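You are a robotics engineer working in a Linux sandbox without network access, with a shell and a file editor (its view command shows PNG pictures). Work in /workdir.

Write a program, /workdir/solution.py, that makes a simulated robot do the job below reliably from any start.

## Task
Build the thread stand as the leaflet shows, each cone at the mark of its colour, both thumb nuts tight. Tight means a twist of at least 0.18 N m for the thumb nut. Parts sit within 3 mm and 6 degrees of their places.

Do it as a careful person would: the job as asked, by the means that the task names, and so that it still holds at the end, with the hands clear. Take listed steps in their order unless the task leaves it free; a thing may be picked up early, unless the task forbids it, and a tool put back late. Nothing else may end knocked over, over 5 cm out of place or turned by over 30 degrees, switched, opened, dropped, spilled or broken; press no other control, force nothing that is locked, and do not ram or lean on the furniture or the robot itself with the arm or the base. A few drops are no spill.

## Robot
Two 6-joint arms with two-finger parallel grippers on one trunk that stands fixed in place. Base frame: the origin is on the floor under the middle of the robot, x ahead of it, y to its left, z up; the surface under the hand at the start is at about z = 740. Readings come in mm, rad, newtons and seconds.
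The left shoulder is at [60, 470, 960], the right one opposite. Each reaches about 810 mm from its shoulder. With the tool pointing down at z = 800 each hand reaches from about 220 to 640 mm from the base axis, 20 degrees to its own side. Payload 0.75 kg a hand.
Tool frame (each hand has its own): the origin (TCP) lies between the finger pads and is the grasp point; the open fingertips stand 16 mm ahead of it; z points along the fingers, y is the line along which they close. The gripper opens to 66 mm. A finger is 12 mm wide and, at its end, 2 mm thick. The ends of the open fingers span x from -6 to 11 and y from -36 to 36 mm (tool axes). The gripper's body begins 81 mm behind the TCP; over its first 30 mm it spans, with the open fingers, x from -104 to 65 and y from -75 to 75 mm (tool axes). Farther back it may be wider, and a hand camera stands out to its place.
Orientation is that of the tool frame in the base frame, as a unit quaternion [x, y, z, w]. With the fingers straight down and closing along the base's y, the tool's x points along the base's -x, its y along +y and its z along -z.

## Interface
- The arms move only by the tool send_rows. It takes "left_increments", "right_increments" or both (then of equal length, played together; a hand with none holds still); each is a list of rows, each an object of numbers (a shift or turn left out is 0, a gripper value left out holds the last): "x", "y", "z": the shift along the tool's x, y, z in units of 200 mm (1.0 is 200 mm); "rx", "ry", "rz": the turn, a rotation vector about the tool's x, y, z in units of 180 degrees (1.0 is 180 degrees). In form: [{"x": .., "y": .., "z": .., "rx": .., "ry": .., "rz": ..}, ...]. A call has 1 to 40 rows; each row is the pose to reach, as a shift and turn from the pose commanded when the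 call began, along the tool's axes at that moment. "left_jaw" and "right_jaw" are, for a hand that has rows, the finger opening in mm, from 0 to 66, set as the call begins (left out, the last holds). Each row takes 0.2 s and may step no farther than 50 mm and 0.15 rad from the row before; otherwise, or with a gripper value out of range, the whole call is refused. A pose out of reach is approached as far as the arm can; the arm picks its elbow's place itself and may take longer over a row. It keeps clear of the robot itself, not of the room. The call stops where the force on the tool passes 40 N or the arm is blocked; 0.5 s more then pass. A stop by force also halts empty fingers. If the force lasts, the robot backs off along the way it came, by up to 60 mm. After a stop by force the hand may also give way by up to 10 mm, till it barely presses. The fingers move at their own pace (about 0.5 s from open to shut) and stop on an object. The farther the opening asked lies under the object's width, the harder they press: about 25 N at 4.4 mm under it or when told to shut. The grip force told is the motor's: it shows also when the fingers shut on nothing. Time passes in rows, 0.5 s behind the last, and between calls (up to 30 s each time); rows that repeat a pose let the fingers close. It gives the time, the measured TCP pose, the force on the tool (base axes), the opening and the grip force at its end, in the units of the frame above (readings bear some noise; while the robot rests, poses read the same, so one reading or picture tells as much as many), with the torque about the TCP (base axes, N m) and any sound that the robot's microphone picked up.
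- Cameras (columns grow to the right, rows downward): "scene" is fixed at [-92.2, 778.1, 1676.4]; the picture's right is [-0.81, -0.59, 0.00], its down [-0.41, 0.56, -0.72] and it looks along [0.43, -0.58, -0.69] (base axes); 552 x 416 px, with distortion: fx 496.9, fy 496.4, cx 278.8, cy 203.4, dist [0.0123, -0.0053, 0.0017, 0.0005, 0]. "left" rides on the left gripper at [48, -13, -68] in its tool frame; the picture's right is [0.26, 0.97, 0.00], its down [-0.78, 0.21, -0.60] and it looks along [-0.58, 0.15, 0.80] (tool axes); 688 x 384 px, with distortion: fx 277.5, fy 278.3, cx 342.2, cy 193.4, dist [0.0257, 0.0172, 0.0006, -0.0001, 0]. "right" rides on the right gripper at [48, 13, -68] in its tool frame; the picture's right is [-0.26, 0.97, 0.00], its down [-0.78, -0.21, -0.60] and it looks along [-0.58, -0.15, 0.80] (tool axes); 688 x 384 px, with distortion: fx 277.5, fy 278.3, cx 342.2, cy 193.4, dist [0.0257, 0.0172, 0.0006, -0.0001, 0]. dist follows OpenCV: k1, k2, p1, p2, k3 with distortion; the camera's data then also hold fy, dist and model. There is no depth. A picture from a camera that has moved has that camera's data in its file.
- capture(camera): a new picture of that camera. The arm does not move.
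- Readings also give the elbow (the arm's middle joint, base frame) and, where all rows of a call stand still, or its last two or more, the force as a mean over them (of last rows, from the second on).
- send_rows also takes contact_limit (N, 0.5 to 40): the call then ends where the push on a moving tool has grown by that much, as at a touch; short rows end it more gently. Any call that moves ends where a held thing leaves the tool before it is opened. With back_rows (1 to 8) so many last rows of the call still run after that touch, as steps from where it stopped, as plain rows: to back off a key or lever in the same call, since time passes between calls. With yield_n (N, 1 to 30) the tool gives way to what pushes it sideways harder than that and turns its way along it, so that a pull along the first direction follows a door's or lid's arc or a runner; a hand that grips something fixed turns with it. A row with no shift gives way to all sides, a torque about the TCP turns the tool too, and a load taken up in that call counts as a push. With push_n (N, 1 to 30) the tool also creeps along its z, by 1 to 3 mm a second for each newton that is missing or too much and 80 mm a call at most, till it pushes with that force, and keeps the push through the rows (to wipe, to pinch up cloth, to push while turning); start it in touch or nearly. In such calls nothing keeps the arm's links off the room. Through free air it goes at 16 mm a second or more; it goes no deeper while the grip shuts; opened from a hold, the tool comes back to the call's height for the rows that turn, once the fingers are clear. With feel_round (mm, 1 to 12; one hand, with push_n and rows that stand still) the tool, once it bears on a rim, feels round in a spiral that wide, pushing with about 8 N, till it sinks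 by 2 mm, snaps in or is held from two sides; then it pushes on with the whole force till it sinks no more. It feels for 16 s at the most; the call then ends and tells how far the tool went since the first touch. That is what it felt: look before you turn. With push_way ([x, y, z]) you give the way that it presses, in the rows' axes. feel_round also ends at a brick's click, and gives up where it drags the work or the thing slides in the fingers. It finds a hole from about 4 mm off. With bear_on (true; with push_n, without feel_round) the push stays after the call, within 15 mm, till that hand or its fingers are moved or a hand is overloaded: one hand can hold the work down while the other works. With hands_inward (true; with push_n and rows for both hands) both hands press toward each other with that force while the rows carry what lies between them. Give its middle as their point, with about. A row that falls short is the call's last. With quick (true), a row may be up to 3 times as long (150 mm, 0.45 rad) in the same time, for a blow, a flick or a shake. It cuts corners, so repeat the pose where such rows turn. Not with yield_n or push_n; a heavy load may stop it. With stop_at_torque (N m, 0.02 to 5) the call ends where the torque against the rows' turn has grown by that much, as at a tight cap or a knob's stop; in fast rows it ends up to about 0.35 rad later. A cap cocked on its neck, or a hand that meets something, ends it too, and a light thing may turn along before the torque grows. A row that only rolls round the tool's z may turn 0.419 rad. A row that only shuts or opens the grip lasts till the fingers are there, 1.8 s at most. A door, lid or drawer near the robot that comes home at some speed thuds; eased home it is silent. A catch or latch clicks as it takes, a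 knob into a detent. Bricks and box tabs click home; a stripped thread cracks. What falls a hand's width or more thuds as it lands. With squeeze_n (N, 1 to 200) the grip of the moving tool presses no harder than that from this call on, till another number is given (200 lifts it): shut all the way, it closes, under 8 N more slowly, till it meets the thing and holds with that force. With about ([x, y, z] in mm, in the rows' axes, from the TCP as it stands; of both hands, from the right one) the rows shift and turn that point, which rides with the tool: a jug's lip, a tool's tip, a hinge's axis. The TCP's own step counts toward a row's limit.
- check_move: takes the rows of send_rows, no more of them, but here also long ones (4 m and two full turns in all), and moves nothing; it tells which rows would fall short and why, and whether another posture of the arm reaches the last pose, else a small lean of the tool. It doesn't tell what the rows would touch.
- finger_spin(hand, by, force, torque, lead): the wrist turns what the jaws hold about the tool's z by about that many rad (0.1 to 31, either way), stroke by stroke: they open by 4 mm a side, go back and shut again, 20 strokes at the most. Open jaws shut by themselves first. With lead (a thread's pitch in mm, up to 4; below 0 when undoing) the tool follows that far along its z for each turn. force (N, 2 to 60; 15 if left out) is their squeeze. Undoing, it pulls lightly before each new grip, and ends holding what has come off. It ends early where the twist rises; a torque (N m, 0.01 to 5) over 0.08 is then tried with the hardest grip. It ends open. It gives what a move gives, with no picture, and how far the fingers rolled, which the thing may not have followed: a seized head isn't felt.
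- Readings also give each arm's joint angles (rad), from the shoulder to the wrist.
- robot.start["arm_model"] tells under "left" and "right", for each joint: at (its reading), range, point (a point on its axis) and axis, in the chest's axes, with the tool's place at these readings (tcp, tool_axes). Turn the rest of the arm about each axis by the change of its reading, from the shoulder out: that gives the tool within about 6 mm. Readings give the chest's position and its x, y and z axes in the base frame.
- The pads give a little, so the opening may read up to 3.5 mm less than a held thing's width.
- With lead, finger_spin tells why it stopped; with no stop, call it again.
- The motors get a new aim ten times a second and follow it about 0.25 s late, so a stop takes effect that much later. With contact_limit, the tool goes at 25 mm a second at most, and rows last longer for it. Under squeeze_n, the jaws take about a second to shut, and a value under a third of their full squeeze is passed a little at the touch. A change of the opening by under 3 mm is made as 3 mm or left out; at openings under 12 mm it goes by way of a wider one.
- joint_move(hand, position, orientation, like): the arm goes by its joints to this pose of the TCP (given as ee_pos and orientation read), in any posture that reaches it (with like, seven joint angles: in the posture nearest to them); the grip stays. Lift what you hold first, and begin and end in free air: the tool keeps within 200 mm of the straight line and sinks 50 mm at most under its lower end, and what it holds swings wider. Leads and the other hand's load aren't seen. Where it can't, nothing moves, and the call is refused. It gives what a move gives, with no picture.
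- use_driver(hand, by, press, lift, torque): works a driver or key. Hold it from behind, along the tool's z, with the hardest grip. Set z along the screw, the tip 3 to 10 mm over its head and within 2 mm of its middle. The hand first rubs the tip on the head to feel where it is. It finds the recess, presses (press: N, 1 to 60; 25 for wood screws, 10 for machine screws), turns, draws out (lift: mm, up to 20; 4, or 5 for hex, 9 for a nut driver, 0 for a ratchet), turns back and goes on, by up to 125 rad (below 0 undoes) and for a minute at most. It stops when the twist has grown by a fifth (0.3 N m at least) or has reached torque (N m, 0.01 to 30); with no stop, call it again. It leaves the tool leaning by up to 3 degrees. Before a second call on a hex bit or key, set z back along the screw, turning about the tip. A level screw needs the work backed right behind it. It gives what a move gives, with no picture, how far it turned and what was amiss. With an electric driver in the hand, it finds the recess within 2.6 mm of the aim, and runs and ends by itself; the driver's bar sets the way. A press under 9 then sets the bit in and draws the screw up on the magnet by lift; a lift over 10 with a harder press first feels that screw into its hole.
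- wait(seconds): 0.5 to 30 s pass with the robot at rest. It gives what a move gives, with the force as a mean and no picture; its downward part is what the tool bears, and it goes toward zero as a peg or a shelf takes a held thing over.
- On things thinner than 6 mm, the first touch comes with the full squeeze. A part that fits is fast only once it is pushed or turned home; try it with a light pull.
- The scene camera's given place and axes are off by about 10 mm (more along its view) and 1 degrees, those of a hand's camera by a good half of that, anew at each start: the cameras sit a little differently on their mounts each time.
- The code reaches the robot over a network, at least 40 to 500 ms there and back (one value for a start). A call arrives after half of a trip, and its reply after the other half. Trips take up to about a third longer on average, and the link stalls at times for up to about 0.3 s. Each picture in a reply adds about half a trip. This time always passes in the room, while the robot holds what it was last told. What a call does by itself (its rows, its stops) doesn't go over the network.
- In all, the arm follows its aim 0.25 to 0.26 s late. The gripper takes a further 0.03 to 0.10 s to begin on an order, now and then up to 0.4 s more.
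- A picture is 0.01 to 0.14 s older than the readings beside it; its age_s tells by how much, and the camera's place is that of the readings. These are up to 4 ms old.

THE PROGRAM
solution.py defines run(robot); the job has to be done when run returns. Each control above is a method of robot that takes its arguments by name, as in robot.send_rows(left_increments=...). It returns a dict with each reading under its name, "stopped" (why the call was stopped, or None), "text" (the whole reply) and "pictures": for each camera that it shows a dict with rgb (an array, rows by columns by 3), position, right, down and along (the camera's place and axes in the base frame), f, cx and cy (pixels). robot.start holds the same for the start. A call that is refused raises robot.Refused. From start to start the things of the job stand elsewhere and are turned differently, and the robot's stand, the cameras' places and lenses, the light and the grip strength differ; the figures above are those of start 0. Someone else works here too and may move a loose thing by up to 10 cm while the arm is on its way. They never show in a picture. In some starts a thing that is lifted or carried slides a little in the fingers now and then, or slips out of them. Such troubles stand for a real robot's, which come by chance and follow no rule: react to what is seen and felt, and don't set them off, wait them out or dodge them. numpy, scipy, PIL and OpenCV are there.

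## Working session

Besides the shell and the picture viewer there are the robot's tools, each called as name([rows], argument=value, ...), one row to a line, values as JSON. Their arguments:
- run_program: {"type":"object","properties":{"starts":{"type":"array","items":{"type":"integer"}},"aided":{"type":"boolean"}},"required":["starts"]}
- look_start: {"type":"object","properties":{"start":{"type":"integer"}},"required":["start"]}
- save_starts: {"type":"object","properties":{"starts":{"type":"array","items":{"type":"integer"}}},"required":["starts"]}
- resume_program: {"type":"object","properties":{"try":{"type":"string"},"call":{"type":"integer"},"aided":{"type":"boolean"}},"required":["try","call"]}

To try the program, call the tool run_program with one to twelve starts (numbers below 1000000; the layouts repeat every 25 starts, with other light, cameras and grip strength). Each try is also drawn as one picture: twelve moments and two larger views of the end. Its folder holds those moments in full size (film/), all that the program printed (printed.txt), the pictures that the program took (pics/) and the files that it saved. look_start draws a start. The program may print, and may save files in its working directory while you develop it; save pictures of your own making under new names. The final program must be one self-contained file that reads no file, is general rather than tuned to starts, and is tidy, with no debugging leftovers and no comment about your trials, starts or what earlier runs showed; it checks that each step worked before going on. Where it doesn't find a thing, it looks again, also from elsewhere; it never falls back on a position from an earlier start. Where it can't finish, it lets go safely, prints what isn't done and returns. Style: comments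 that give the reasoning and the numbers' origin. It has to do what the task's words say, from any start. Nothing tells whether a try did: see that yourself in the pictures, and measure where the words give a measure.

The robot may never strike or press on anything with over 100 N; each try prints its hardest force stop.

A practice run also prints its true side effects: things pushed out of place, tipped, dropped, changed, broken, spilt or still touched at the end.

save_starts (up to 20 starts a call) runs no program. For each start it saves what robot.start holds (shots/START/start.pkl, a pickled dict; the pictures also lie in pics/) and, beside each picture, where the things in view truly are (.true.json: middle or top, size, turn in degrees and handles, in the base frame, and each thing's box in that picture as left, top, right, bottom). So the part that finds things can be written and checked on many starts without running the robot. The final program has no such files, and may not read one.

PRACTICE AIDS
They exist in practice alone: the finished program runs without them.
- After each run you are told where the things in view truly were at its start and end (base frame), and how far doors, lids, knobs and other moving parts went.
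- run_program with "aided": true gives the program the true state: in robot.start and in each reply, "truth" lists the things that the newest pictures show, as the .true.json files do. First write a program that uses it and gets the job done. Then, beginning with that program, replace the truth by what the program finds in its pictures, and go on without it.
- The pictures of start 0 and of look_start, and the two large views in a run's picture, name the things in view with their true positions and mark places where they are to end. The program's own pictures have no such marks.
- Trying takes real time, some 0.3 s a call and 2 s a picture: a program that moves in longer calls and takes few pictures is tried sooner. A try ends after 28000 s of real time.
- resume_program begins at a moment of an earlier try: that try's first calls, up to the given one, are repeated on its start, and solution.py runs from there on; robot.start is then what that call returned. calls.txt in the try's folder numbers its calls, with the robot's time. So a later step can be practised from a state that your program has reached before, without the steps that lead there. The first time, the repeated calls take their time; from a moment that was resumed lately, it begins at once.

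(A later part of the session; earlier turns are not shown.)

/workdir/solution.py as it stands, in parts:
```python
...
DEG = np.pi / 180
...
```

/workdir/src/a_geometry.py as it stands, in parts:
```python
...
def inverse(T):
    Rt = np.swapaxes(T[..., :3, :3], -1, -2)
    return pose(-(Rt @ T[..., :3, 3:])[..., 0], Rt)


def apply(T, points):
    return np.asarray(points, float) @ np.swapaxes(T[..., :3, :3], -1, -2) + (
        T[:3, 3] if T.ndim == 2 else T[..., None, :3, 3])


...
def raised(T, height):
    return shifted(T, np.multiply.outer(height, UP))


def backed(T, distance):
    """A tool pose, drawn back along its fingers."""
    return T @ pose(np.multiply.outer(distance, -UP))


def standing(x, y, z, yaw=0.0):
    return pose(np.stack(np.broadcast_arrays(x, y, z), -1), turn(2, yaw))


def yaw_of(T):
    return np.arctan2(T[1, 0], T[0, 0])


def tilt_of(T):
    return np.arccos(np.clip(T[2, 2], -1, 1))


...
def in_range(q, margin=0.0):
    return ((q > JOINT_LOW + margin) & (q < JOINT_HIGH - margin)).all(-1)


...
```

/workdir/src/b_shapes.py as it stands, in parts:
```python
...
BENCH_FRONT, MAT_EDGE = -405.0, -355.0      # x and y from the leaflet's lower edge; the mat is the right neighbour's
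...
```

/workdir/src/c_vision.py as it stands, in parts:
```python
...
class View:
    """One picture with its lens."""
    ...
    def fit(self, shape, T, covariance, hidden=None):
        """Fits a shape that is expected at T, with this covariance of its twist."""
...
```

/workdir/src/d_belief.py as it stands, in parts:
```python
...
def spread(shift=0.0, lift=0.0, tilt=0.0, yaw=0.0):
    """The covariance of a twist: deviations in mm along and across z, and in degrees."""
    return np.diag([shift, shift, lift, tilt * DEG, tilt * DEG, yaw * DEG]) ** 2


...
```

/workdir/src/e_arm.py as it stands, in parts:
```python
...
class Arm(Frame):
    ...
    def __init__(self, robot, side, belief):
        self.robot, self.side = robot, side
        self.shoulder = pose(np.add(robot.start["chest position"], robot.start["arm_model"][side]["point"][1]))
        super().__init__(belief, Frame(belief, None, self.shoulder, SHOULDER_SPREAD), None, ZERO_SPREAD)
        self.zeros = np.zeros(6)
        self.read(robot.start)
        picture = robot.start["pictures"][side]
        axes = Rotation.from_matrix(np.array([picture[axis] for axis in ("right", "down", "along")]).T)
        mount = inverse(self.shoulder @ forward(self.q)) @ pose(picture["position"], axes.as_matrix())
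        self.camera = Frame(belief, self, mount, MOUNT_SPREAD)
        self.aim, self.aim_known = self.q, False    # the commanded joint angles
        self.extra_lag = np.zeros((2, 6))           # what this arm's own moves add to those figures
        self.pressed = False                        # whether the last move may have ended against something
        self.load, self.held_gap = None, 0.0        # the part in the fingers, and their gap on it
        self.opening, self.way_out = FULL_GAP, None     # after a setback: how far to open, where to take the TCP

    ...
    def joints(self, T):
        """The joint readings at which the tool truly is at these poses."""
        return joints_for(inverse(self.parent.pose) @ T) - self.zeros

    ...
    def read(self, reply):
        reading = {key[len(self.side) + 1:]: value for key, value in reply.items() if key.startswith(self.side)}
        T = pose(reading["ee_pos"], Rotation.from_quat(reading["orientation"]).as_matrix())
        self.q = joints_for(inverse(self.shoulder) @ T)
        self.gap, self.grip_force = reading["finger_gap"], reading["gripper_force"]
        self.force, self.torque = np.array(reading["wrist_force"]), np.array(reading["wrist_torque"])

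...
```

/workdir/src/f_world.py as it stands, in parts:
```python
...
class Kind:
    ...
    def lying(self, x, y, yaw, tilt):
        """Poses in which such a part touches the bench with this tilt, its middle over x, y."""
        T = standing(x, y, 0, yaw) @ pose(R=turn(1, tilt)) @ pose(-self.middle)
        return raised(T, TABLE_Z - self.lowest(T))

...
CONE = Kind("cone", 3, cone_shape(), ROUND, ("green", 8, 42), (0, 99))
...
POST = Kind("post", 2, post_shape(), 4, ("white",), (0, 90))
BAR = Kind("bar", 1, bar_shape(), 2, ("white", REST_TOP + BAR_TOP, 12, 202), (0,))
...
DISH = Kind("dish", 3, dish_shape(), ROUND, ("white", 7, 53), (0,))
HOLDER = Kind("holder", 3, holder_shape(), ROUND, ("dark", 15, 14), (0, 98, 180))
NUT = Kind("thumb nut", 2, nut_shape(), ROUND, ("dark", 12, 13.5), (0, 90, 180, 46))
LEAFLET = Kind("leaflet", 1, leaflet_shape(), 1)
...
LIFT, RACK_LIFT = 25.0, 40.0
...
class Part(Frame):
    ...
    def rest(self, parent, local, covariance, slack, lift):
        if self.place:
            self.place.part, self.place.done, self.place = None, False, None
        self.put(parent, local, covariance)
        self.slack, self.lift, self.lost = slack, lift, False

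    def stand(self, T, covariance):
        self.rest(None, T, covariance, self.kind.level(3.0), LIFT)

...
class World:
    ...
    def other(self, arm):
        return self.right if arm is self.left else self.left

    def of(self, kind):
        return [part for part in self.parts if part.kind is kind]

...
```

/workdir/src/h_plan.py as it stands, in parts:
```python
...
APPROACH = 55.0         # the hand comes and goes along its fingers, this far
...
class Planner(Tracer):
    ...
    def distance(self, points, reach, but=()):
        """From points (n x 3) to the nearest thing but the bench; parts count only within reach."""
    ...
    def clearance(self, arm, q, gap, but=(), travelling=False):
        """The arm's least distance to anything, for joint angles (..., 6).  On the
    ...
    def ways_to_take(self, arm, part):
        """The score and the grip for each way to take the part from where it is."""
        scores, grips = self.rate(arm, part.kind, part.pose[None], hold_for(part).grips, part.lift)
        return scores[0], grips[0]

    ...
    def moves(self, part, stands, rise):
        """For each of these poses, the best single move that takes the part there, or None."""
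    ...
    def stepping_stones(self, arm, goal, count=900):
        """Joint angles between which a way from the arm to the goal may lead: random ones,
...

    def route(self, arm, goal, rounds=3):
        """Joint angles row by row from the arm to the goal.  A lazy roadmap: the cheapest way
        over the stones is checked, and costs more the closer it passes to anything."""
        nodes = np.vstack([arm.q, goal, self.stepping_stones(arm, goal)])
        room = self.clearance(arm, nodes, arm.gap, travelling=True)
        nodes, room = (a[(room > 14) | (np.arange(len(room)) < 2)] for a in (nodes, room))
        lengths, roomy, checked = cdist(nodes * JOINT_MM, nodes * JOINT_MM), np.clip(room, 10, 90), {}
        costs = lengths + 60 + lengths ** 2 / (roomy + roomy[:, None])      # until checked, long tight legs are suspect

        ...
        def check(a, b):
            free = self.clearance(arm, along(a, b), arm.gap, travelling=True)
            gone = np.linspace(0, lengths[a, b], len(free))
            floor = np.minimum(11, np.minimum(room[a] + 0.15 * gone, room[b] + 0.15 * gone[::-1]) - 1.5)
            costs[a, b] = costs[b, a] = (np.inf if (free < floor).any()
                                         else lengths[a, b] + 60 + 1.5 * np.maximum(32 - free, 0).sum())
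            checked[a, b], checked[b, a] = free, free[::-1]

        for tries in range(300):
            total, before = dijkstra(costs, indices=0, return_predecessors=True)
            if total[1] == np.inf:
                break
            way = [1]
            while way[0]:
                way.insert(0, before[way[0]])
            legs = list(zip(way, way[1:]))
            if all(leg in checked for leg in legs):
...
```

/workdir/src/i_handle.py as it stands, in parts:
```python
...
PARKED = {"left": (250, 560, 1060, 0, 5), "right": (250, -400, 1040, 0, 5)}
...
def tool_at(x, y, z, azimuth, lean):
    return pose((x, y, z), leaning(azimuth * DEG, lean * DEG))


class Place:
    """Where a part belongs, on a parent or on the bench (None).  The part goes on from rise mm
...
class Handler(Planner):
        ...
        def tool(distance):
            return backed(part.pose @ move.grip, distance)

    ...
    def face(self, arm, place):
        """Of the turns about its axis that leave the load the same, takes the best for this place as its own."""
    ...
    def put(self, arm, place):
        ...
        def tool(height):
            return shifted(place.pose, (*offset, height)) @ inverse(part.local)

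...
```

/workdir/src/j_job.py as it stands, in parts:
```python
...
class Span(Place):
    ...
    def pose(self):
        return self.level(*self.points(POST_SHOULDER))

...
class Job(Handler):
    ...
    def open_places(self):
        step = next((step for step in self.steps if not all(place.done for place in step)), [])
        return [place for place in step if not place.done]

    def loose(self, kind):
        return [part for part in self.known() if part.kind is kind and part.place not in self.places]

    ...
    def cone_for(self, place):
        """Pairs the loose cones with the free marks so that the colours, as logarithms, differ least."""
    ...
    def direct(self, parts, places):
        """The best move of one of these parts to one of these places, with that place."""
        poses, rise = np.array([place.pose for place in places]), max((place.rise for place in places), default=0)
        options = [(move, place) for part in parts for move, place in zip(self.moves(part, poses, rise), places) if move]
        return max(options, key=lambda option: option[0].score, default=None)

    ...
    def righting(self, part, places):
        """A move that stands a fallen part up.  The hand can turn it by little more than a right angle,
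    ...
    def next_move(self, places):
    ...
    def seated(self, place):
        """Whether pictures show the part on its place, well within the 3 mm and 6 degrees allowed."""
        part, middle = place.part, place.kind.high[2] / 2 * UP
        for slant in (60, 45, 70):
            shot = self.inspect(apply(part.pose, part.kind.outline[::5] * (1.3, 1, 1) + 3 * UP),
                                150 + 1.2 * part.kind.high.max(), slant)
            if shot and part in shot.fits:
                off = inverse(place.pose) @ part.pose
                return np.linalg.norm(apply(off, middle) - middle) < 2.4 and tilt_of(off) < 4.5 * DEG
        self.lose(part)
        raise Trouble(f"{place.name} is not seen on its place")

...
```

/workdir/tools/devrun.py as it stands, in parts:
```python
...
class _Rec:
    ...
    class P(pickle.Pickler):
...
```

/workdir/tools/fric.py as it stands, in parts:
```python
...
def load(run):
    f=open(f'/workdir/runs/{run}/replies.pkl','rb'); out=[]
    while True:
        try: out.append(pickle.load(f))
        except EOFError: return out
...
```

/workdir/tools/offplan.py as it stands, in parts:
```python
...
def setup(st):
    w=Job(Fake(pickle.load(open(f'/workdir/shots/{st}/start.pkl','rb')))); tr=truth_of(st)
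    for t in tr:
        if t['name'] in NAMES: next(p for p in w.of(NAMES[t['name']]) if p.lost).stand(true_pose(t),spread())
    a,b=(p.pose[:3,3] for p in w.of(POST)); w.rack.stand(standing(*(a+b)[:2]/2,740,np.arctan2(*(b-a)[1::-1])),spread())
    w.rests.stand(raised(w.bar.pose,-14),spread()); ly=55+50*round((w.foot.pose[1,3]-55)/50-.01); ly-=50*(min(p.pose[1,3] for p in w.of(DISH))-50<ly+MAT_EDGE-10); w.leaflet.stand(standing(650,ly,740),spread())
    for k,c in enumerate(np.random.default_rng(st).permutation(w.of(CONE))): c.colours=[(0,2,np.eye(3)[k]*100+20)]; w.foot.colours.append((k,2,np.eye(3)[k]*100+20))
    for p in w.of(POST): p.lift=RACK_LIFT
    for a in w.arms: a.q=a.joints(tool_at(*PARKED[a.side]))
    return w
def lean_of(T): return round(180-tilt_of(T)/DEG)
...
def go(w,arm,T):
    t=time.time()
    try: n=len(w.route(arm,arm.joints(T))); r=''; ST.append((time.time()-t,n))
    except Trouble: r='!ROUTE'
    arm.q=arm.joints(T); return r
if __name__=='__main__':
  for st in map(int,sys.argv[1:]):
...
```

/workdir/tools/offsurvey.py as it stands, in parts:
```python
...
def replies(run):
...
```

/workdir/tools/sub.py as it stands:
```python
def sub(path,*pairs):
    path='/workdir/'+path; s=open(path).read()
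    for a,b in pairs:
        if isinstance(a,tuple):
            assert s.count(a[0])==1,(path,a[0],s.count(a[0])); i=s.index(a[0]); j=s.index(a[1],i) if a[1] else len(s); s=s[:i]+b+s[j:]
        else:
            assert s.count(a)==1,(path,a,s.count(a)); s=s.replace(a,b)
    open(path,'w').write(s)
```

View /workdir/v/a.png

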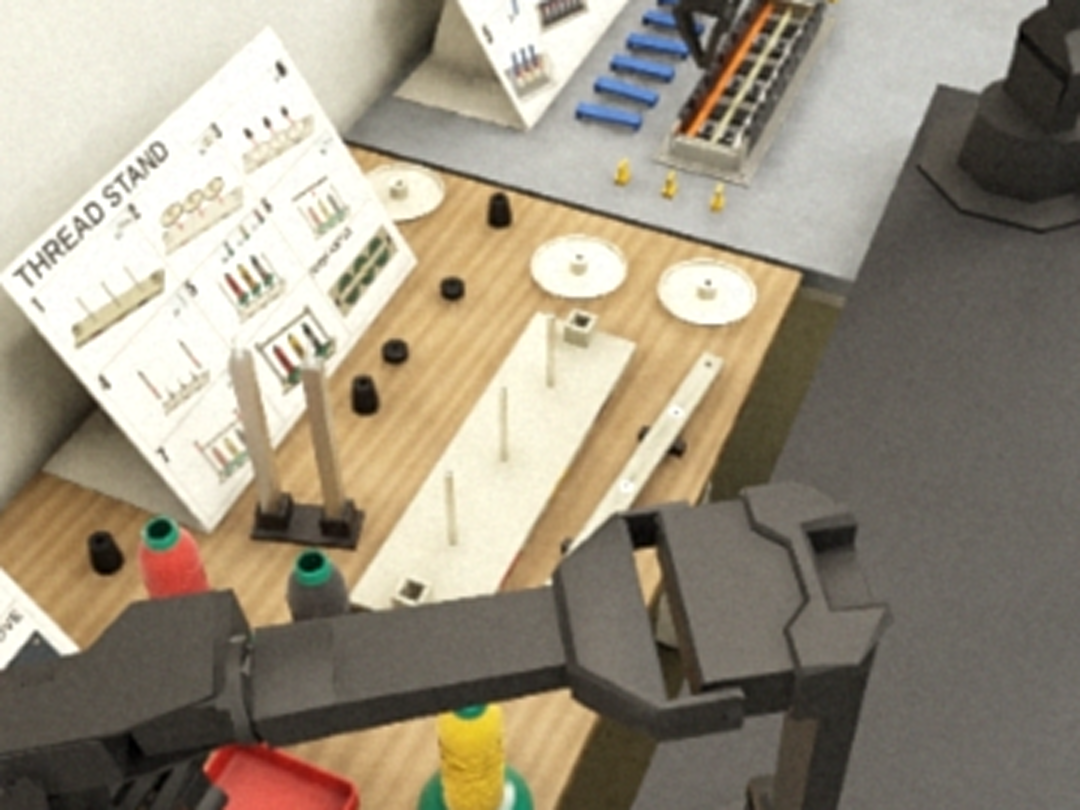

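```bash
cd /workdir && grep -h "^leaflet" runs/0{08,09,10,11,12,17}*/log.txt | cut -c1-40; grep -l "^leaflet" runs/*/log.txt | while read f; do echo $f $(grep -h "^leaflet" $f | cut -c1-36); done; cat > /tmp/lf.py <<'E'
import sys
src=open('/workdir/tools/offplan.py').read().replace("if __name__=='__main__':","if 0:")
exec(src)
out={}
for st in range(20):
    s=pickle.load(open(f'/workdir/shots/{st}/start.pkl','rb')); p=s['pictures']['scene']; v=View(p)
    cam=pose(p['position'],np.array([p[a] for a in ('right','down','along')]).T)
    best=[]
    for y in np.arange(-45,260,25):
        T=inverse(cam)@standing(650,y,740)
        f=v.fit(LEAFLET.shape,T,spread(12,6,.5,.5))
        if f: best.append((round(f.support,2),int(y)))
    w=setup(st)
    print(st,sorted(best)[::-1][:4],w.foot.pose[1,3].round(),w.leaflet.pose[1,3],min(p.pose[1,3] for p in w.of(DISH)).round(),max(p.pose[1,3] for p in w.of(CONE)).round())
E
python /tmp/lf.py
```

```text
leaflet [646.42 122.61 740.  ] zeros [ar
leaflet [647.93 153.95 740.  ] zeros [ar
leaflet [649.81 105.34 740.  ] zeros [ar
leaflet [650.04 152.09 740.  ] zeros [ar
leaflet [644.44  53.33 740.  ] zeros [ar
leaflet [652.1   54.44 740.  ] zeros [ar
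leaflet [649.98 151.92 740.  ] zeros [ar
leaflet [645.24  47.86 740.  ] zeros [ar
leaflet [646.63 109.77 740.  ] zeros [ar
leaflet [646.59 103.91 740.  ] zeros [ar
leaflet [650.65 103.68 740.  ] zeros [ar
leaflet [645.16  93.01 740.  ] zeros [ar
leaflet [643.95 157.18 740.  ] zeros [ar
leaflet [643.    48.49 740.  ] zeros [ar
runs/008_start1/log.txt leaflet [646.42 122.61 740. ] zeros
runs/008_start3/log.txt leaflet [647.93 153.95 740. ] zeros
runs/008_start5/log.txt leaflet [649.81 105.34 740. ] zeros
runs/011_start3/log.txt leaflet [650.04 152.09 740. ] zeros
runs/011_start9/log.txt leaflet [644.44 53.33 740. ] zeros
runs/012_start0/log.txt leaflet [652.1 54.44 740. ] zeros
runs/012_start3/log.txt leaflet [649.98 151.92 740. ] zeros
runs/012_start9/log.txt leaflet [645.24 47.86 740. ] zeros
runs/017_start1/log.txt leaflet [646.63 109.77 740. ] zeros
runs/017_start2/log.txt leaflet [646.59 103.91 740. ] zeros
runs/017_start5/log.txt leaflet [650.65 103.68 740. ] zeros
runs/017_start6/log.txt leaflet [645.16 93.01 740. ] zeros
runs/017_start7/log.txt leaflet [643.95 157.18 740. ] zeros
runs/017_start9/log.txt leaflet [643. 48.49 740. ] zeros
0 [(np.float64(0.9), 80), (np.float64(0.89), 55), (np.float64(0.87), 30), (np.float64(0.77), 5)] 80.0 5.0 -267.0 452.0
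1 [(np.float64(0.76), 130), (np.float64(0.76), 105), (np.float64(0.74), -20), (np.float64(0.73), 55)] 104.0 55.0 -244.0 411.0
2 [(np.float64(0.85), 130), (np.float64(0.85), 105), (np.float64(0.85), 80), (np.float64(0.71), -45)] 118.0 105.0 -199.0 419.0
3 [(np.float64(0.8), 155), (np.float64(0.8), 130), (np.float64(0.76), 30), (np.float64(0.73), 55)] 158.0 155.0 -137.0 504.0
4 [(np.float64(0.66), -20), (np.float64(0.64), 80), (np.float64(0.61), 55), (np.float64(0.56), 30)] 68.0 55.0 -241.0 429.0
5 [(np.float64(0.93), 130), (np.float64(0.93), 105), (np.float64(0.93), 80), (np.float64(0.77), 55)] 115.0 105.0 -199.0 416.0
6 [(np.float64(0.85), 130), (np.float64(0.85), 105), (np.float64(0.85), 80), (np.float64(0.69), 55)] 106.0 55.0 -254.0 437.0
7 [(np.float64(0.81), 105), (np.float64(0.8), 130), (np.float64(0.77), 155), (np.float64(0.76), 180)] 168.0 155.0 -149.0 462.0
8 [(np.float64(0.89), 105), (np.float64(0.89), 80), (np.float64(0.89), 55), (np.float64(0.78), 5)] 63.0 55.0 -255.0 367.0
9 [(np.float64(0.89), 55), (np.float64(0.89), 30), (np.float64(0.89), 5), (np.float64(0.88), 80)] 72.0 55.0 -259.0 452.0
10 [(np.float64(0.82), 30), (np.float64(0.81), 80), (np.float64(0.81), 55), (np.float64(0.74), 5)] 61.0 55.0 -251.0 368.0
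11 [(np.float64(0.63), 5), (np.float64(0.56), 80), (np.float64(0.55), 55), (np.float64(0.54), 30)] 69.0 55.0 -246.0 358.0
12 [(np.float64(0.82), 80), (np.float64(0.81), 105), (np.float64(0.81), 55), (np.float64(0.69), 130)] 57.0 55.0 -244.0 380.0
13 [(np.float64(0.59), 155), (np.float64(0.51), 230), (np.float64(0.51), 180), (np.float64(0.5), 205)] 164.0 105.0 -165.0 505.0
14 [(np.float64(0.81), 55), (np.float64(0.81), 30), (np.float64(0.81), 5), (np.float64(0.75), -20)] 68.0 55.0 -243.0 447.0
15 [(np.float64(0.88), 205), (np.float64(0.88), 180), (np.float64(0.88), 155), (np.float64(0.74), 130)] 168.0 155.0 -148.0 461.0
16 [(np.float64(0.87), 80), (np.float64(0.87), 55), (np.float64(0.87), 30), (np.float64(0.87), 5)] 82.0 55.0 -255.0 413.0
17 [(np.float64(0.98), 80), (np.float64(0.98), 55), (np.float64(0.97), 30), (np.float64(0.79), 130)] 56.0 55.0 -250.0 416.0
18 [(np.float64(0.61), 105), (np.float64(0.6), 130), (np.float64(0.59), 155), (np.float64(0.59), -20)] 155.0 155.0 -158.0 458.0
19 [(np.float64(0.75), 30), (np.float64(0.74), 55), (np.float64(0.73), 80), (np.float64(0.72), 230)] 63.0 55.0 -241.0 366.0
```

```bash
cd /workdir && cat > /tmp/e.py <<'E'
exec(open('/workdir/tools/sub.py').read())
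sub('tools/offplan.py',("ly=55+50*round((w.foot.pose[1,3]-55)/50-.01); ly-=50*(min(p.pose[1,3] for p in w.of(DISH))-50<ly+MAT_EDGE-10);","ly=55+50*round((w.foot.pose[1,3]-55)/50-.2);"))
E
python /tmp/e.py; cat > /tmp/dbg2.py <<'E'
import sys
src=open('/workdir/tools/offplan.py').read().replace("if __name__=='__main__':","if 0:")
exec(src)
w=setup(18)
for pl,p in zip(w.steps[0],w.of(DISH)): p.stand(pl.pose,spread()); pl.part=p; p.place=pl; pl.done=True
hs=sorted(w.of(HOLDER),key=lambda p:p.pose[1,3])
for pl,p in zip(w.steps[1][::-1],hs[:2]): p.stand(pl.pose,spread()); pl.part=p; p.place=pl; pl.done=True
part=max(w.of(CONE),key=lambda c:c.pose[0,3]); arm=w.left
m=w.moves(part,standing(582,242,740)[None],LIFT)[0]; pl=Place('x',CONE,None,m.goal)
arm.q=arm.joints(raised(part.pose@m.grip,part.lift)); part.put(arm,inverse(m.grip),spread()); arm.load=part; arm.gap=46
w.face(arm,pl); G=raised(pl.pose@inverse(part.local),22); g=arm.joints(G)
for nm,e in (('start',arm.pose),('goal',G)):
    for f in (raised,backed):
        qq=arm.joints(f(e,np.array([0,20,45,80,130,200,270,340.]))); print(nm,f.__name__,w.clearance(arm,qq,arm.gap,travelling=True).round(1),in_range(qq,.05).astype(int))
n=w.stepping_stones(arm,g); room=w.clearance(arm,n,arm.gap,travelling=True); P=arm.tool(n)[:,:3,3]
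print(len(n),(room>14).sum()); ok=room>14
print(np.histogram(P[ok,2],np.arange(850,1400,50)))
import builtins
cnt=[0]; _d=dijkstra
def dijkstra(*a,**k): cnt[0]+=1; return _d(*a,**k)
for k in range(4):
    cnt[0]=0; t=time.time()
    try: r=w.route(arm,g,1); print('ok',cnt,len(r),arm.tool(r)[::4,:3,3].round())
    except Trouble: print('fail',cnt,time.time()-t)
E
OMP_NUM_THREADS=1 python /tmp/dbg2.py
```

```text
start raised [21.4 34.7 34.7 35.9 43.5 43.5 43.5 71.5] [1 1 1 1 1 1 1 0]
start backed [ 21.4  30.3  33.3  18.   -0.2  22.5 112.8 144. ] [1 1 1 1 1 1 1 1]
goal raised [ 20.3  22.   31.7  47.5  48.6  48.6  70.8 182.4] [1 1 1 1 1 1 0 0]
goal backed [ 20.3  29.2  38.1  46.4  41.   55.6  82.7 230.2] [1 1 1 1 1 1 1 1]
400 150
(array([ 5, 50, 28, 23, 23,  8,  8,  3,  2,  0]), array([ 850,  900,  950, 1000, 1050, 1100, 1150, 1200, 1250, 1300, 1350]))
ok [121] 38 [[ 586.  450.  908.]
 [ 585.  451.  975.]
 [ 569.  435. 1038.]
 [ 558.  434. 1074.]
 [ 533.  412. 1139.]
 [ 525.  392. 1154.]
 [ 499.  237. 1154.]
 [ 516.  222. 1118.]
 [ 578.  236.  952.]
 [ 583.  242.  892.]]
ok [119] 39 [[ 587.  448.  906.]
 [ 593.  434. 1003.]
 [ 570.  432. 1108.]
 [ 549.  435. 1156.]
 [ 539.  355. 1139.]
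 [ 524.  304. 1128.]
 [ 504.  254. 1117.]
 [ 474.  202. 1104.]
 [ 546.  222.  992.]
 [ 582.  242.  894.]]
ok [270] 40 [[ 588.  450.  906.]
 [ 599.  448. 1005.]
 [ 585.  451. 1095.]
 [ 542.  414. 1155.]
 [ 497.  392. 1202.]
 [ 523.  324. 1157.]
 [ 529.  291. 1137.]
 [ 548.  251. 1077.]
 [ 557.  193.  980.]
 [ 575.  224.  925.]]
ok [256] 38 [[ 586.  450.  908.]
 [ 576.  448. 1037.]
 [ 556.  451. 1099.]
 [ 502.  410. 1161.]
 [ 468.  398. 1194.]
 [ 492.  321. 1144.]
 [ 496.  241. 1090.]
 [ 488.  195. 1057.]
 [ 555.  224.  955.]
 [ 583.  242.  892.]]
```

```bash
cd /workdir && cat > /tmp/e.py <<'E'
exec(open('/workdir/tools/sub.py').read())
sub('src/h_plan.py',("rounds=3","rounds=2"),("for tries in range(300):","for _ in range(700):"))
E
python /tmp/e.py; cat > tools/offright.py <<'E'
import sys
exec(open('/workdir/tools/offplan.py').read().replace("if __name__=='__main__':","if 0:"))
KINDS={'h':HOLDER,'n':NUT,'c':CONE,'p':POST,'b':BAR,'d':DISH}
def build_till(w,kind,rng):
    """Puts all earlier parts on the stand; gives a loose part of this kind."""
    skip=rng.integers(kind.count)
    for pl in w.places:
        if pl.kind is kind:
            if not skip: break
            skip-=1
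        p=w.cone_for(pl) if pl.kind is CONE else w.loose(pl.kind)[0]
        p.stand(pl.pose,spread()); pl.part=p; p.place=pl; pl.done=True; p.lift=pl.rise+16
    return w.cone_for(pl) if kind is CONE else w.loose(kind)[0]
def drop(w,part,tilt,rng):
    k=part.kind; home=part.pose[:2,3]
    for n in range(5000):
        x,y=home+rng.normal(0,30+n/20,2)
        T=k.lying(x,y,rng.uniform(0,6.28),tilt*DEG)
        b=apply(T,np.vstack([k.outline,k.body]))
        if w.distance(b,30,[part]).min()>0.5 and apply(T,k.middle)[0]>260: break
    part.rest(None,T,spread(),spread(),LIFT)
if __name__=='__main__':
  kind=KINDS[sys.argv[1]]; tilts=list(map(int,sys.argv[2].split(',')))
  for seed in range(int(sys.argv[3]),int(sys.argv[4])):
    rng=np.random.default_rng(seed); w=setup(seed%20); w.nuts_out=True; part=build_till(w,kind,rng); tilt=tilts[seed%len(tilts)]
    drop(w,part,tilt,rng); t=time.time()
    s=f'{seed} t{tilt} at {part.pose[:2,3].round()} ax {np.arctan2(*part.pose[1::-1,2])/DEG:.0f}:'
    fails=0
    for _ in range(8):
        places=w.open_places()
        if part.place or not places: break
        f=w.righting(part,places) if part.fallen else w.next_move(places)
        if not f:
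            s+=' FAIL'+str([w.ways_to_take(a,part)[0].max().round() for a in w.arms]).replace('np.float64',''); fails+=1; w.setbacks+=1
            if fails==2: break
            continue
        m,pl=f; arm=m.arm; p=m.part; o=w.other(arm); o.q=o.joints(tool_at(*PARKED[o.side])); arm.gap=m.hold.opening
        tag=f'{p.kind.name.split()[-1][0]}{arm.side[0].upper()}{lean_of(p.pose@m.grip)}'
        r=go(w,arm,backed(p.pose@m.grip,APPROACH)); arm.q=arm.joints(raised(p.pose@m.grip,p.lift))
        p.rest(arm,inverse(m.grip),spread(),spread(),0); arm.load=p; arm.gap=m.hold.width
        w.face(arm,pl); T=pl.pose; G=T@inverse(p.local); r+=go(w,arm,raised(G,pl.rise+22)); arm.load=None
        tag+=f'>{lean_of(G)}:{m.score:.0f}{r}'
        if not pl.parent:
            tl=min(p.kind.lies,key=lambda a:abs(a-tilt_of(T)/DEG)); c=apply(T,p.kind.middle)
            T2=p.kind.lying(c[0],c[1],np.arctan2(T[1,2],T[0,2]) if tl%180 else yaw_of(T),tl*DEG); tag=f'({tag} t{tilt_of(T)/DEG:.0f}@{c[0]:.0f},{c[1]:.0f})'; T=T2
        p.stand(T,spread()); arm.q=arm.joints(backed(G,APPROACH))
        if pl in w.places: pl.part=p; p.place=pl; pl.done=True
        if pl.parent: p.lift=pl.rise+16
        s+=' '+tag
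        if not part.fallen and w.direct([part],[q for q in w.places if q.kind is kind and not q.part] or w.places[:0]) if not part.place else True: s+=' OK'; break
    print(s,'%.0fs'%(time.time()-t),flush=True)
E
(OMP_NUM_THREADS=1 timeout 500 python tools/offright.py h 98,180,98 0 18 > /tmp/a 2>&1 & OMP_NUM_THREADS=1 timeout 500 python tools/offright.py n 46,90,180 0 18 > /tmp/b 2>&1; wait); cat /tmp/a /tmp/b
```

```text
0 t98 at [558. 185.] ax 6: (hL30>30:7 t99@353,-157) (hR38>50:12 t12@314,-256) OK 10s
1 t180 at [612. 190.] ax -19: (hL35>43:9 t104@350,-135) (hR43>45:12 t12@319,-227) OK 10s
2 t98 at [508. -20.] ax 33: (hR30>15:9 t110@495,-151) (hR43>43:12 t14@368,-161) OK 9s
3 t98 at [574. 132.] ax 172: (hL8>15:11 t105@570,203) (hL38>48:12 t13@296,-190) OK 11s
4 t180 at [585.  44.] ax 29: (hL45>34:9 t104@546,-1) (hR38>48:12 t14@334,-286) OK 10s
5 t98 at [571. 110.] ax 103: (hL45>41:8 t14@327,-152) OK 5s
6 t98 at [535.  23.] ax -117: (hR45>44:11 t11@300,-240) OK 2s
7 t180 at [284. -42.] ax 81: (hR40>31:11 t111@400,-96) (hR43>42:12 t13@554,-84) OK 15s
8 t98 at [511. -33.] ax -76: FAIL[(-inf), (-inf)] FAIL[(-inf), (-inf)] 5s
9 t98 at [608. -75.] ax -80: (hR32>39:5 t109@620,-97) (hR33>50:11 t15@325,-182) OK 9s
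10 t180 at [518.  19.] ax 54: (hR30>44:10 t106@397,-245) (hR38>48:12 t14@312,-250) OK 10s
11 t98 at [696. 335.] ax 10: FAIL[(-inf), (-inf)] FAIL[(-inf), (-inf)] 6s
12 t98 at [714. 351.] ax 65: FAIL[(-inf), (-inf)] FAIL[(-inf), (-inf)] 6s
13 t180 at [586. 262.] ax -139: (hL40>34:10 t108@492,-83) (hR43>43:12 t15@277,-138) OK 11s
14 t98 at [509. 166.] ax -51: (hL8>18:7 t100@361,-109) (hR43>43:11 t15@344,-213) OK 11s
15 t98 at [552.  57.] ax 16: (hL42>36:11 t106@477,-92) (hR43>45:12 t12@298,-178) OK 9s
16 t180 at [613.  92.] ax 125: (hL45>28:7 t110@352,-150) (hR45>41:10 t15@387,-223) OK 10s
17 t98 at [557.   3.] ax 132: (hL45>43:5 t14@536,29) OK 2s
0 t46 at [519. -30.] ax 6: (nR25>45:4 t12@592,-42) OK 1s
1 t90 at [565.   3.] ax -19: FAIL[(-inf), (-inf)] FAIL[(-inf), (-inf)] 6s
2 t180 at [546. -68.] ax 33: (nR50>26:7 t107@472,-133) (nR47>37:8 t8@415,-244) OK 11s
3 t46 at [553. -47.] ax 172: (nR15>23:13 t16@273,-147) OK 1s
4 t90 at [565. -77.] ax 29: (nR33>24:10 t96@470,-228) (nR25>50:11 t18@385,-207) OK 10s
5 t180 at [567.  28.] ax 103: FAIL[(-inf), (-inf)] FAIL[(-inf), (-inf)] 6s
6 t46 at [ 598. -169.] ax 135: (nR11>43:13 t5@281,-246) OK 4s
7 t90 at [575.  -4.] ax 81: (nR42>27:10 t106@400,-85) (nL35>43:12 t15@285,466) OK 18s
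8 t180 at [ 503. -163.] ax -76: (nR50>27:7 t106@503,-235) (nR25>51:11 t15@287,-246) OK 12s
9 t46 at [ 543. -111.] ax -80: (nR15>28:13 t7@273,-114) OK 5s
10 t90 at [ 527. -115.] ax 54: (nR42>28:10 t105@480,-260) (nR25>50:12 t15@304,-297) OK 12s
11 t180 at [591.  22.] ax 10: FAIL[(-inf), (-inf)] FAIL[(-inf), (-inf)] 6s
12 t46 at [ 611. -107.] ax 65: (nR27>52:8 t18@460,-291) OK 1s
13 t90 at [477. -60.] ax 94: (nR40>24:11 t106@398,-90) (nR35>39:13 t16@349,178) OK 11s
14 t180 at [ 539. -106.] ax -51: (nR25>48:3 t107@423,-188) (nR40>40:12 t16@432,-297) OK 11s
15 t46 at [531. -59.] ax 16: (nR15>41:12 t15@447,-133) OK 1s
16 t90 at [609. -98.] ax 125: FAIL[(-inf), (-inf)] FAIL[(-inf), (-inf)] 6s
17 t180 at [ 607. -113.] ax 132: (nR50>28:6 t105@567,-224) (nR33>45:9 t18@275,-240) OK 10s
```

```bash
cd /workdir && (OMP_NUM_THREADS=1 timeout 550 python tools/offright.py c 99 0 16 > /tmp/a 2>&1 & (OMP_NUM_THREADS=1 timeout 400 python tools/offright.py p 90 0 14; OMP_NUM_THREADS=1 timeout 100 python tools/offright.py b 0 0 10) > /tmp/b 2>&1; wait); cat /tmp/a /tmp/b; grep -h -B3 -A3 "slipped" runs/017_start{9,5,7,1,2,6}/log.txt | cut -c1-220 | head -60
```

```text
0 t99 at [367. 373.] ax 6: (cL42>60:12 t0@367,372) OK 3s
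1 t99 at [256. 448.] ax -19: (cL49>50:12 t0@371,-203) OK 7s
2 t99 at [397. 360.] ax 33: (cL33>68:12 t2@322,461) OK 2s
3 t99 at [549. 442.] ax 172: (cL33>71:10 t1@313,452) OK 8s
4 t99 at [752. 331.] ax -164: (cL33>69:5 t1@320,413) OK 2s
5 t99 at [413. 343.] ax 147: (cL33>67:10 t3@322,452) OK 4s
6 t99 at [311. 509.] ax -117: (cL33>70:11 t2@320,484) OK 3s
7 t99 at [492. 424.] ax 2: (cL9>10:12 t100@483,449) (cL29>69:12 t1@339,496) OK 14s
8 t99 at [255. 397.] ax -76: (cL33>67:12 t3@320,413) OK 5s
9 t99 at [599. 405.] ax -50: (cL15>2:10!ROUTE t102@583,351) (cL29>69:11 t1@311,394) OK 10s
10 t99 at [547. 383.] ax -153: (cL42>62:8 t3@322,411) OK 5s
11 t99 at [416. 379.] ax 10: (cL1>15:-2 t101@566,123) (cL33>70:11 t3@455,361) OK 6s
12 t99 at [532. 318.] ax -167: (cL11>10:11 t100@542,358) (cL33>69:11 t1@574,164) OK 8s
13 t99 at [373. 392.] ax 94: (cL29>70:12 t1@313,452) OK 5s
14 t99 at [227. 465.] ax -27: (cL33>68:7 t2@318,352) OK 1s
15 t99 at [524. 431.] ax -9: (cL15>0:12 t100@473,437) (cL33>68:12 t2@337,468) OK 13s
0 t90 at [468. 303.] ax -2: FAIL[(-inf), (-inf)] FAIL[(-inf), (-inf)] 0s
1 t90 at [685. 364.] ax -169: FAIL[(-inf), (-inf)] FAIL[(-inf), (-inf)] 0s
2 t90 at [652. 343.] ax -179: pL30>60:-2 OK 1s
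3 t90 at [757. 376.] ax 172: FAIL[(-inf), (-inf)] FAIL[(-inf), (-inf)] 0s
4 t90 at [666. 304.] ax -178: pL20>70:10 OK 1s
5 t90 at [694. 351.] ax -178: FAIL[(-inf), (-inf)] FAIL[(-inf), (-inf)] 0s
6 t90 at [589. 143.] ax 122: pL20>70:5 OK 0s
7 t90 at [443. 408.] ax -7: FAIL[(-inf), (-inf)] FAIL[(-inf), (-inf)] 0s
8 t90 at [521. 314.] ax -11: FAIL[(-inf), (-inf)] FAIL[(-inf), (-inf)] 0s
9 t90 at [649. 292.] ax -111: FAIL[(-inf), (-inf)] FAIL[(-inf), (-inf)] 0s
10 t90 at [558.   9.] ax 67: FAIL[(-inf), (-inf)] FAIL[(-inf), (-inf)] 0s
11 t90 at [677. 281.] ax 177: FAIL[(-inf), (-inf)] FAIL[(-inf), (-inf)] 0s
12 t90 at [662. 325.] ax -109: FAIL[(-inf), (-inf)] FAIL[(-inf), (-inf)] 0s
13 t90 at [654. 510.] ax -94: FAIL[(-inf), (-inf)] FAIL[(-inf), (-inf)] 0s
0 t0 at [356. 123.] ax 0: FAIL[(-inf), (-inf)] FAIL[(-inf), (-inf)] 0s
1 t0 at [264. 122.] ax 0: bL10>10:6 OK 0s
2 t0 at [338. -22.] ax 0: bL10>10:6 OK 0s
3 t0 at [262. 196.] ax 0: bL10>10:5 OK 0s
4 t0 at [339.  -8.] ax 0: FAIL[(-inf), (-inf)] FAIL[(-inf), (-inf)] 0s
5 t0 at [271. 113.] ax 0: bL10>10:6 OK 0s
6 t0 at [263. 126.] ax 0: bL0>0:5 OK 0s
7 t0 at [290. 193.] ax 0: bL10>10:6 OK 0s
8 t0 at [358.  61.] ax 0: FAIL[(-inf), (-inf)] FAIL[(-inf), (-inf)] 0s
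9 t0 at [279. 224.] ax 0: FAIL[(-inf), (-inf)] FAIL[(-inf), (-inf)] 0s
```

```bash
cd /workdir; for s in 9 5 7 1 2 6; do echo "== $s"; grep -n -m2 -B7 -A1 "SETBACK" runs/017_start$s/log.txt | cut -c1-200 | head -24; done
```

```text
== 9
351-   #309 t505 r glide z4.0 miss [-2.3   0.01  0.56] rot [ 0.21  0.21 -0.51] F [-0.8 -4.6  3.1] g26.4 lag [ 0 -1 17 -9  6  6] 
352-   #310 t506 r glide z-1.5 miss [-1.85  0.86  5.98] rot [-0.03 -0.06 -0.25] F [-6.5 -9.9 15.4] g26.4 lag [  5 -13  17  -3  13   4] 
353-  #311 t506 r look cpu 0.1: foot[85/14] thumb*[65/17]
354-   #312 t508 r glide z-4.0 miss [-0.95  1.7   8.39] rot [ 0.06 -0.21 -0.28] F [ -6.1 -11.3  18.4] g26.4 lag [  5 -17  15  -6  17   6] 
355-  #313 t508 r look cpu 0.1: foot[74/15] thumb*[65/17]
356-   #314 t510 r glide z-7.0 miss [-0.39  3.14 11.38] rot [-0.11 -0.48 -0.45] F [-5.6 -7.7 22.2] g26.4 lag [  4 -23   0  -1  20  -2] 
357-  #315 t510 r look cpu 0.1: foot[77/15] thumb*[65/17]
358:#315 t510 SETBACK the thumb nut does not go down
359-   #316 t511 r glide z22.0 miss [ 0.65  0.27 -0.28] rot [ 0.03  0.02 -0.46] F [ 1.6  4.4 -1.7] g26.4 lag [ 0 48 -4  2 -3 -5] 
--
365-   #320 t514 r glide z4.0 miss [-1.72 -0.7   0.45] rot [-0.09  0.23 -0.3 ] F [-0.3 -3.5  9.6] g26.4 lag [-2 -2  2  0  5 -2] 
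366-   #321 t516 r glide z-1.5 miss [-0.92  0.21  5.9 ] rot [-0.07 -0.04 -0.05] F [-5.9 -9.9 14.3] g26.4 lag [  2 -13  18   3  13  -6] 
367-  #322 t516 r look cpu 0.1: foot[73/14] thumb*[65/17]
368-   #323 t517 r glide z-4.0 miss [-0.48  1.26  8.4 ] rot [ 0.04 -0.39  0.03] F [ -6.1 -10.3  17.2] g26.4 lag [  4 -19  19   0  12   9] 
369-  #324 t517 r look cpu 0.1: foot[85/15] thumb*[65/17]
370-   #325 t519 r glide z-7.0 miss [ 0.28  2.5  11.32] rot [-0.2  -0.65  0.03] F [ -7.3 -13.1  22. ] g26.4 lag [  1 -25  17   1  15   2] 
371-  #326 t519 r look cpu 0.1: foot[84/15] thumb*[64/17]
372:#326 t519 SETBACK the thumb nut does not go down
373-   #327 t521 r glide z22.0 miss [ 0.76 -0.34  2.24] rot [ 0.29 -0.14 -0.05] F [ 2.2  2.7 -1.7] g26.4 lag [ 1 40  0 -6 -2  9] 
== 5
109-  #100 t196 r travel [ 250. -400. 1040.] miss [ 0.89  0.2  -0.19] cpu 0.2 dur 6.2
110-   #101 t197 l jaw (44,) -> 44.0 f0.1 F [1.3 1.3 0.1]
111-  #102 t204 l travel [306. -84. 889.] miss [ 0.21  0.95 -0.85] cpu 0.2 dur 6.6
112-  #103 t204 l look cpu 0.1: foot[75/21]
113-  #104 t206 l travel [ 328. -123.  811.] miss [0.65 0.79 1.26] cpu 0.1 dur 2.6
114-   LOSE dish
115-  #105 t206 l look cpu 0.2: foot[69/14] dish[92/28]MISS[ 55.9 -38.1  -0. ][ 0.  -0.   0.2]
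116:#105 t206 SETBACK the dish has been moved
117-== checkpoint 105
--
187-   #166 t323 l glide z20.4 miss [ 0.96 -0.59  0.43] rot [ 0.06 -0.21  0.39] F [-1.7  1.9  1.3] g45.5 lag [-2  8  9  2  6  0] 
188-   #167 t325 l jaw (0,) -> 27.9 f31.9 F [-2.5  2.2  0.1]
189-   #168 t326 l glide z25.0 miss [-1.01  1.1  -1.68] rot [-0.12  0.28  0.15] F [ 1.  -0.8 -2.2] g27.9 lag [-1 52  6  6  0 -5] 
190-  #169 t326 l look cpu 0.1: holde*[85/26][ 0.1 -0.1  0.3][ 0.  -0.3 -0. ]
191-== checkpoint 169
192-#169 t326 PUT the right holder at [451.   2. 777.]
193-   #170 send_rows: stopped in row 5 (left hand): the held thing left the tool; the commanded pose is now the measured one ['stopped in row 5 (left hand): the held thing left the tool; the commande
194:#170 t329 SETBACK the left arm was stopped: stopped in row 5 (left hand): the held thing left the tool; the commanded pose is now the measured one
195-   LOSE holder
== 7
86-#82 t144 SEATED the left dish True off [-0.12  0.11 -0.84] tilt 0.3
87-== checkpoint 82
88-#82 t144 PICK dish at [ 465. -147.  740.] by right lean 30 score 11.8
89-  #83 t152 l travel [ 250.  560. 1060.] miss [-0.11 -0.44  2.2 ] cpu 0.1 dur 8.7
90-  #84 t158 r travel [ 457. -118.  811.] miss [ 0.26 -0.39 -0.02] cpu 0.3 dur 6.1
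91-   LOSE dish
92-  #85 t158 r look cpu 0.2: dish[80/19]MISS[-70.9  34.9   0. ][0. 0. 0.]
93:#85 t158 SETBACK the dish has been moved
94-== checkpoint 85
--
456-   #385 t612 l glide z129.9 miss [-0.43  0.31 -0.77] rot [ 0.21  0.05 -0.32] F [-2.7 -0.6  0.4] g65.5 lag [ -7  -3  12   7   2 -11] 
457-   #386 t613 l jaw (0,) -> 43.7 f33.1 F [-1.3 -0.8  0.4]
458-   #387 t615 l glide z25.0 miss [-2.72  0.6  -0.94] rot [ 0.08  0.36 -0.05] F [ 0.3 -1.  -4.4] g43.7 lag [ 0 25 14 -1  3  0] 
459-  #388 t615 l look cpu 0.1: foot[82/15] cone*[60/20][0.9 0.7 0.2][ 0.3 -0.4 -0.1]
460-== checkpoint 388
461-#388 t615 PUT the middle cone at [445. 171. 759.]
462-   #389 send_rows: stopped in row 8 (left hand): the held thing left the tool; the commanded pose is now the measured one ['stopped in row 8 (left hand): the held thing left the tool; the commande
463:#389 t618 SETBACK the left arm was stopped: stopped in row 8 (left hand): the held thing left the tool; the commanded pose is now the measured one
464-   LOSE cone
== 1
== 2
416-  #362 t585 l travel [ 431.  607. 1014.] miss [-1.04 -0.18  0.78] cpu 0.2 dur 7.7
417-   #363 t586 l jaw (66.0,) -> 66.0 f0.0 F [-2.7 -3.2 -0.1]
418-  #364 t586 l look cpu 0.3: foot[96/24]
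419-#364 t586 SEATED the left post True off [ 0.15  0.08 -0.99] tilt 0.1
420-== checkpoint 364
421-  #365 t594 l travel [324. 280. 861.] miss [-0.39  0.11 -1.32] cpu 0.2 dur 7.5
422-  #366 t594 l look cpu 0.2: foot[67/58][ 0.2 -0.  -0. ][-0.  -0.   0.1]
423:#366 t594 SETBACK the colours of cones and marks are not all seen
424-== checkpoint 366
== 6
```

```bash
cd /workdir && cat tools/mk.sh tools/fakesim.py tools/exp2.py; python - <<'E'
import pickle
f=open('/workdir/runs/017_start7/replies.pkl','rb')
while 1:
    n,name,kw,o=pickle.load(f)
    if n>392 and name=='capture':
        c=[t for t in o['truth'] if 'cone' in t['name'] and 'binding' in t['name']]
        if c: print(n,c); break
E
```

```text
#!/bin/bash
# mk.sh [final]: builds solution.py from src/
cd /workdir
python - "$1" <<'P'
import glob,sys
s='\n\n\n'.join(open(f).read().strip('\n') for f in sorted(glob.glob('src/*.py')))+'\n'
if sys.argv[1]!='final': s+=open('tools/devrun.py').read()
open('solution.py','w').write(s); compile(s,'solution.py','exec'); print(len(s.split('\n')),'lines')
P
# kinematic stand-in for the robot: checks that the program's calls are well formed
import sys,os,pickle
os.makedirs('/tmp/fake_start0',exist_ok=True); os.chdir('/tmp/fake_start0')
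exec(open('/workdir/solution.py').read())
class Sim:
    class Refused(Exception): pass
    def __init__(s,st):
        s.start=pickle.load(open(f'/workdir/shots/{st}/start.pkl','rb')); s.o=dict(s.start); s.cmd={a:pose(s.o[a+'_ee_pos'],Rotation.from_quat(s.o[a+'_orientation']).as_matrix()) for a in('left','right')}; s.width=0
    def out(s):
        for a,T in s.cmd.items(): s.o[a+'_ee_pos']=T[:3,3].tolist(); s.o[a+'_orientation']=Rotation.from_matrix(T[:3,:3]).as_quat().tolist()
        s.o['text']=''; return dict(s.o,text='taken')
    def joint_move(s,hand,position,orientation): s.cmd[hand]=pose(position,Rotation.from_quat(orientation).as_matrix()); return s.out()
    def send_rows(s,**k):
        for a in s.cmd:
            T0=s.cmd[a]
            for r in k.get(a+'_increments',[]):
                T=T0@twist(np.array([r.get(c,0) for c in('x','y','z','rx','ry','rz')])*np.repeat([200,np.pi],3)); d=untwist(inverse(s.cmd[a])@T)
                assert np.linalg.norm(d[:3])<50 and np.linalg.norm(d[3:])<.15,d
                s.cmd[a]=T; s.o['time_s']+=.2
            if a+'_jaw' in k: s.o[a+'_finger_gap']=max(k[a+'_jaw'],s.width)
        s.o['time_s']+=.5; return s.out()
    def capture(s,camera): return dict(text='taken',stopped=None,pictures=s.start['pictures'])
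if __name__=='__main__':
    st=int(sys.argv[1]); sim=Sim(st); tr=truth_of(st)
    def find(w,shots):
        if not w.rack.lost: return
        for t in tr:
            if t['name'] in NAMES: next(p for p in w.of(NAMES[t['name']]) if p.lost).stand(true_pose(t),spread())
        a,b=(p.pose[:3,3] for p in w.of(POST)); w.rack.stand(standing(*(a+b)[:2]/2,740,np.arctan2(*(b-a)[1::-1])),spread())
        for p in w.of(POST): p.put(w.rack,inverse(w.rack.pose)@p.pose,spread())
        w.rests.stand(raised(w.bar.pose,-14),spread()); w.leaflet.stand(standing(650,55+50*round((w.foot.pose[1,3]-55)/50-.01),740),spread())
        for i,c in enumerate(w.of(CONE)): c.colours=[(0,2,np.eye(3)[i]*100+20)]; w.foot.colours.append((i,2,np.eye(3)[i]*100+20))
    World.find=find; World.anchor=lambda *a:True; World.refilter=lambda *a:None
    def match(w,shot,part): shot.fits[part]=None; return True
    World.match=match; _flush=lambda:_SHOTS.clear(); View.fit=lambda *a:None
    _wrap(Handler,'pick',before=lambda s,m:setattr(sim,'width',HOLDS[m.part.kind].width))
    run(sim)
def _exp(robot):
    st=int(os.getcwd().split('start')[-1])
    job=Job(robot); job.park(job.right); arm=job.left
    T=tool_at(430,-117,955,-58,45) if st==9 else tool_at(430,70,880,-47,30)
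    job.travel(arm,tool_at(330,100,1080,-40,20)); job.travel(arm,raised(T,60)); arm.glide(T)
    q0=arm.q.copy(); say('q',q0,'lags',arm.lags(q0)*1000)
    def rep(tag):
        say(tag,'dq',((arm.q-q0)*1000).round(1),'lag',((arm.q-arm.aim)*1000).round(1),'F',arm.force)
    def wait(s=1.):
        arm.read(robot.wait(seconds=s)); rep('      wait')
    for j in (1,2,4,0):
        step={1:.008,2:.005,4:.003,0:.002}[j]
        for way in (-1,1,-1,1):
            for k in range(11):
                arm.send([arm.aim+np.eye(6)[j]*step*way]); rep(f'j{j} {way}')
            wait()
    d=np.array([0,-1,2,0,-1,0.])
    for way in (1,-1,1,-1):
        for k,s in enumerate((.03,.015,.015,.008,.008,.008)):
            arm.send([arm.aim+d*s*way]); rep(f'bend {way}')
            if k%2==0: wait(.5)
_plain_run=_exp
393 [{'name': 'binding thread cone', 'centre': [592.0, 457.0, 824.0], 'size': [94.0, 94.0, 168.0], 'yaw': -107.0, 'tilt': 0, 'foot_top_z': [740.0, 908.0]}, {'name': 'binding thread cone', 'centre': [336.0, 391.0, 833.0], 'size': [94.0, 94.0, 168.0], 'yaw': 62.0, 'tilt': 16, 'foot_top_z': [735.0, 930.0]}, {'name': 'binding thread cone', 'centre': [451.0, 57.0, 843.0], 'size': [94.0, 94.0, 168.0], 'yaw': -38.0, 'tilt': 0, 'foot_top_z': [759.0, 927.0]}]
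```

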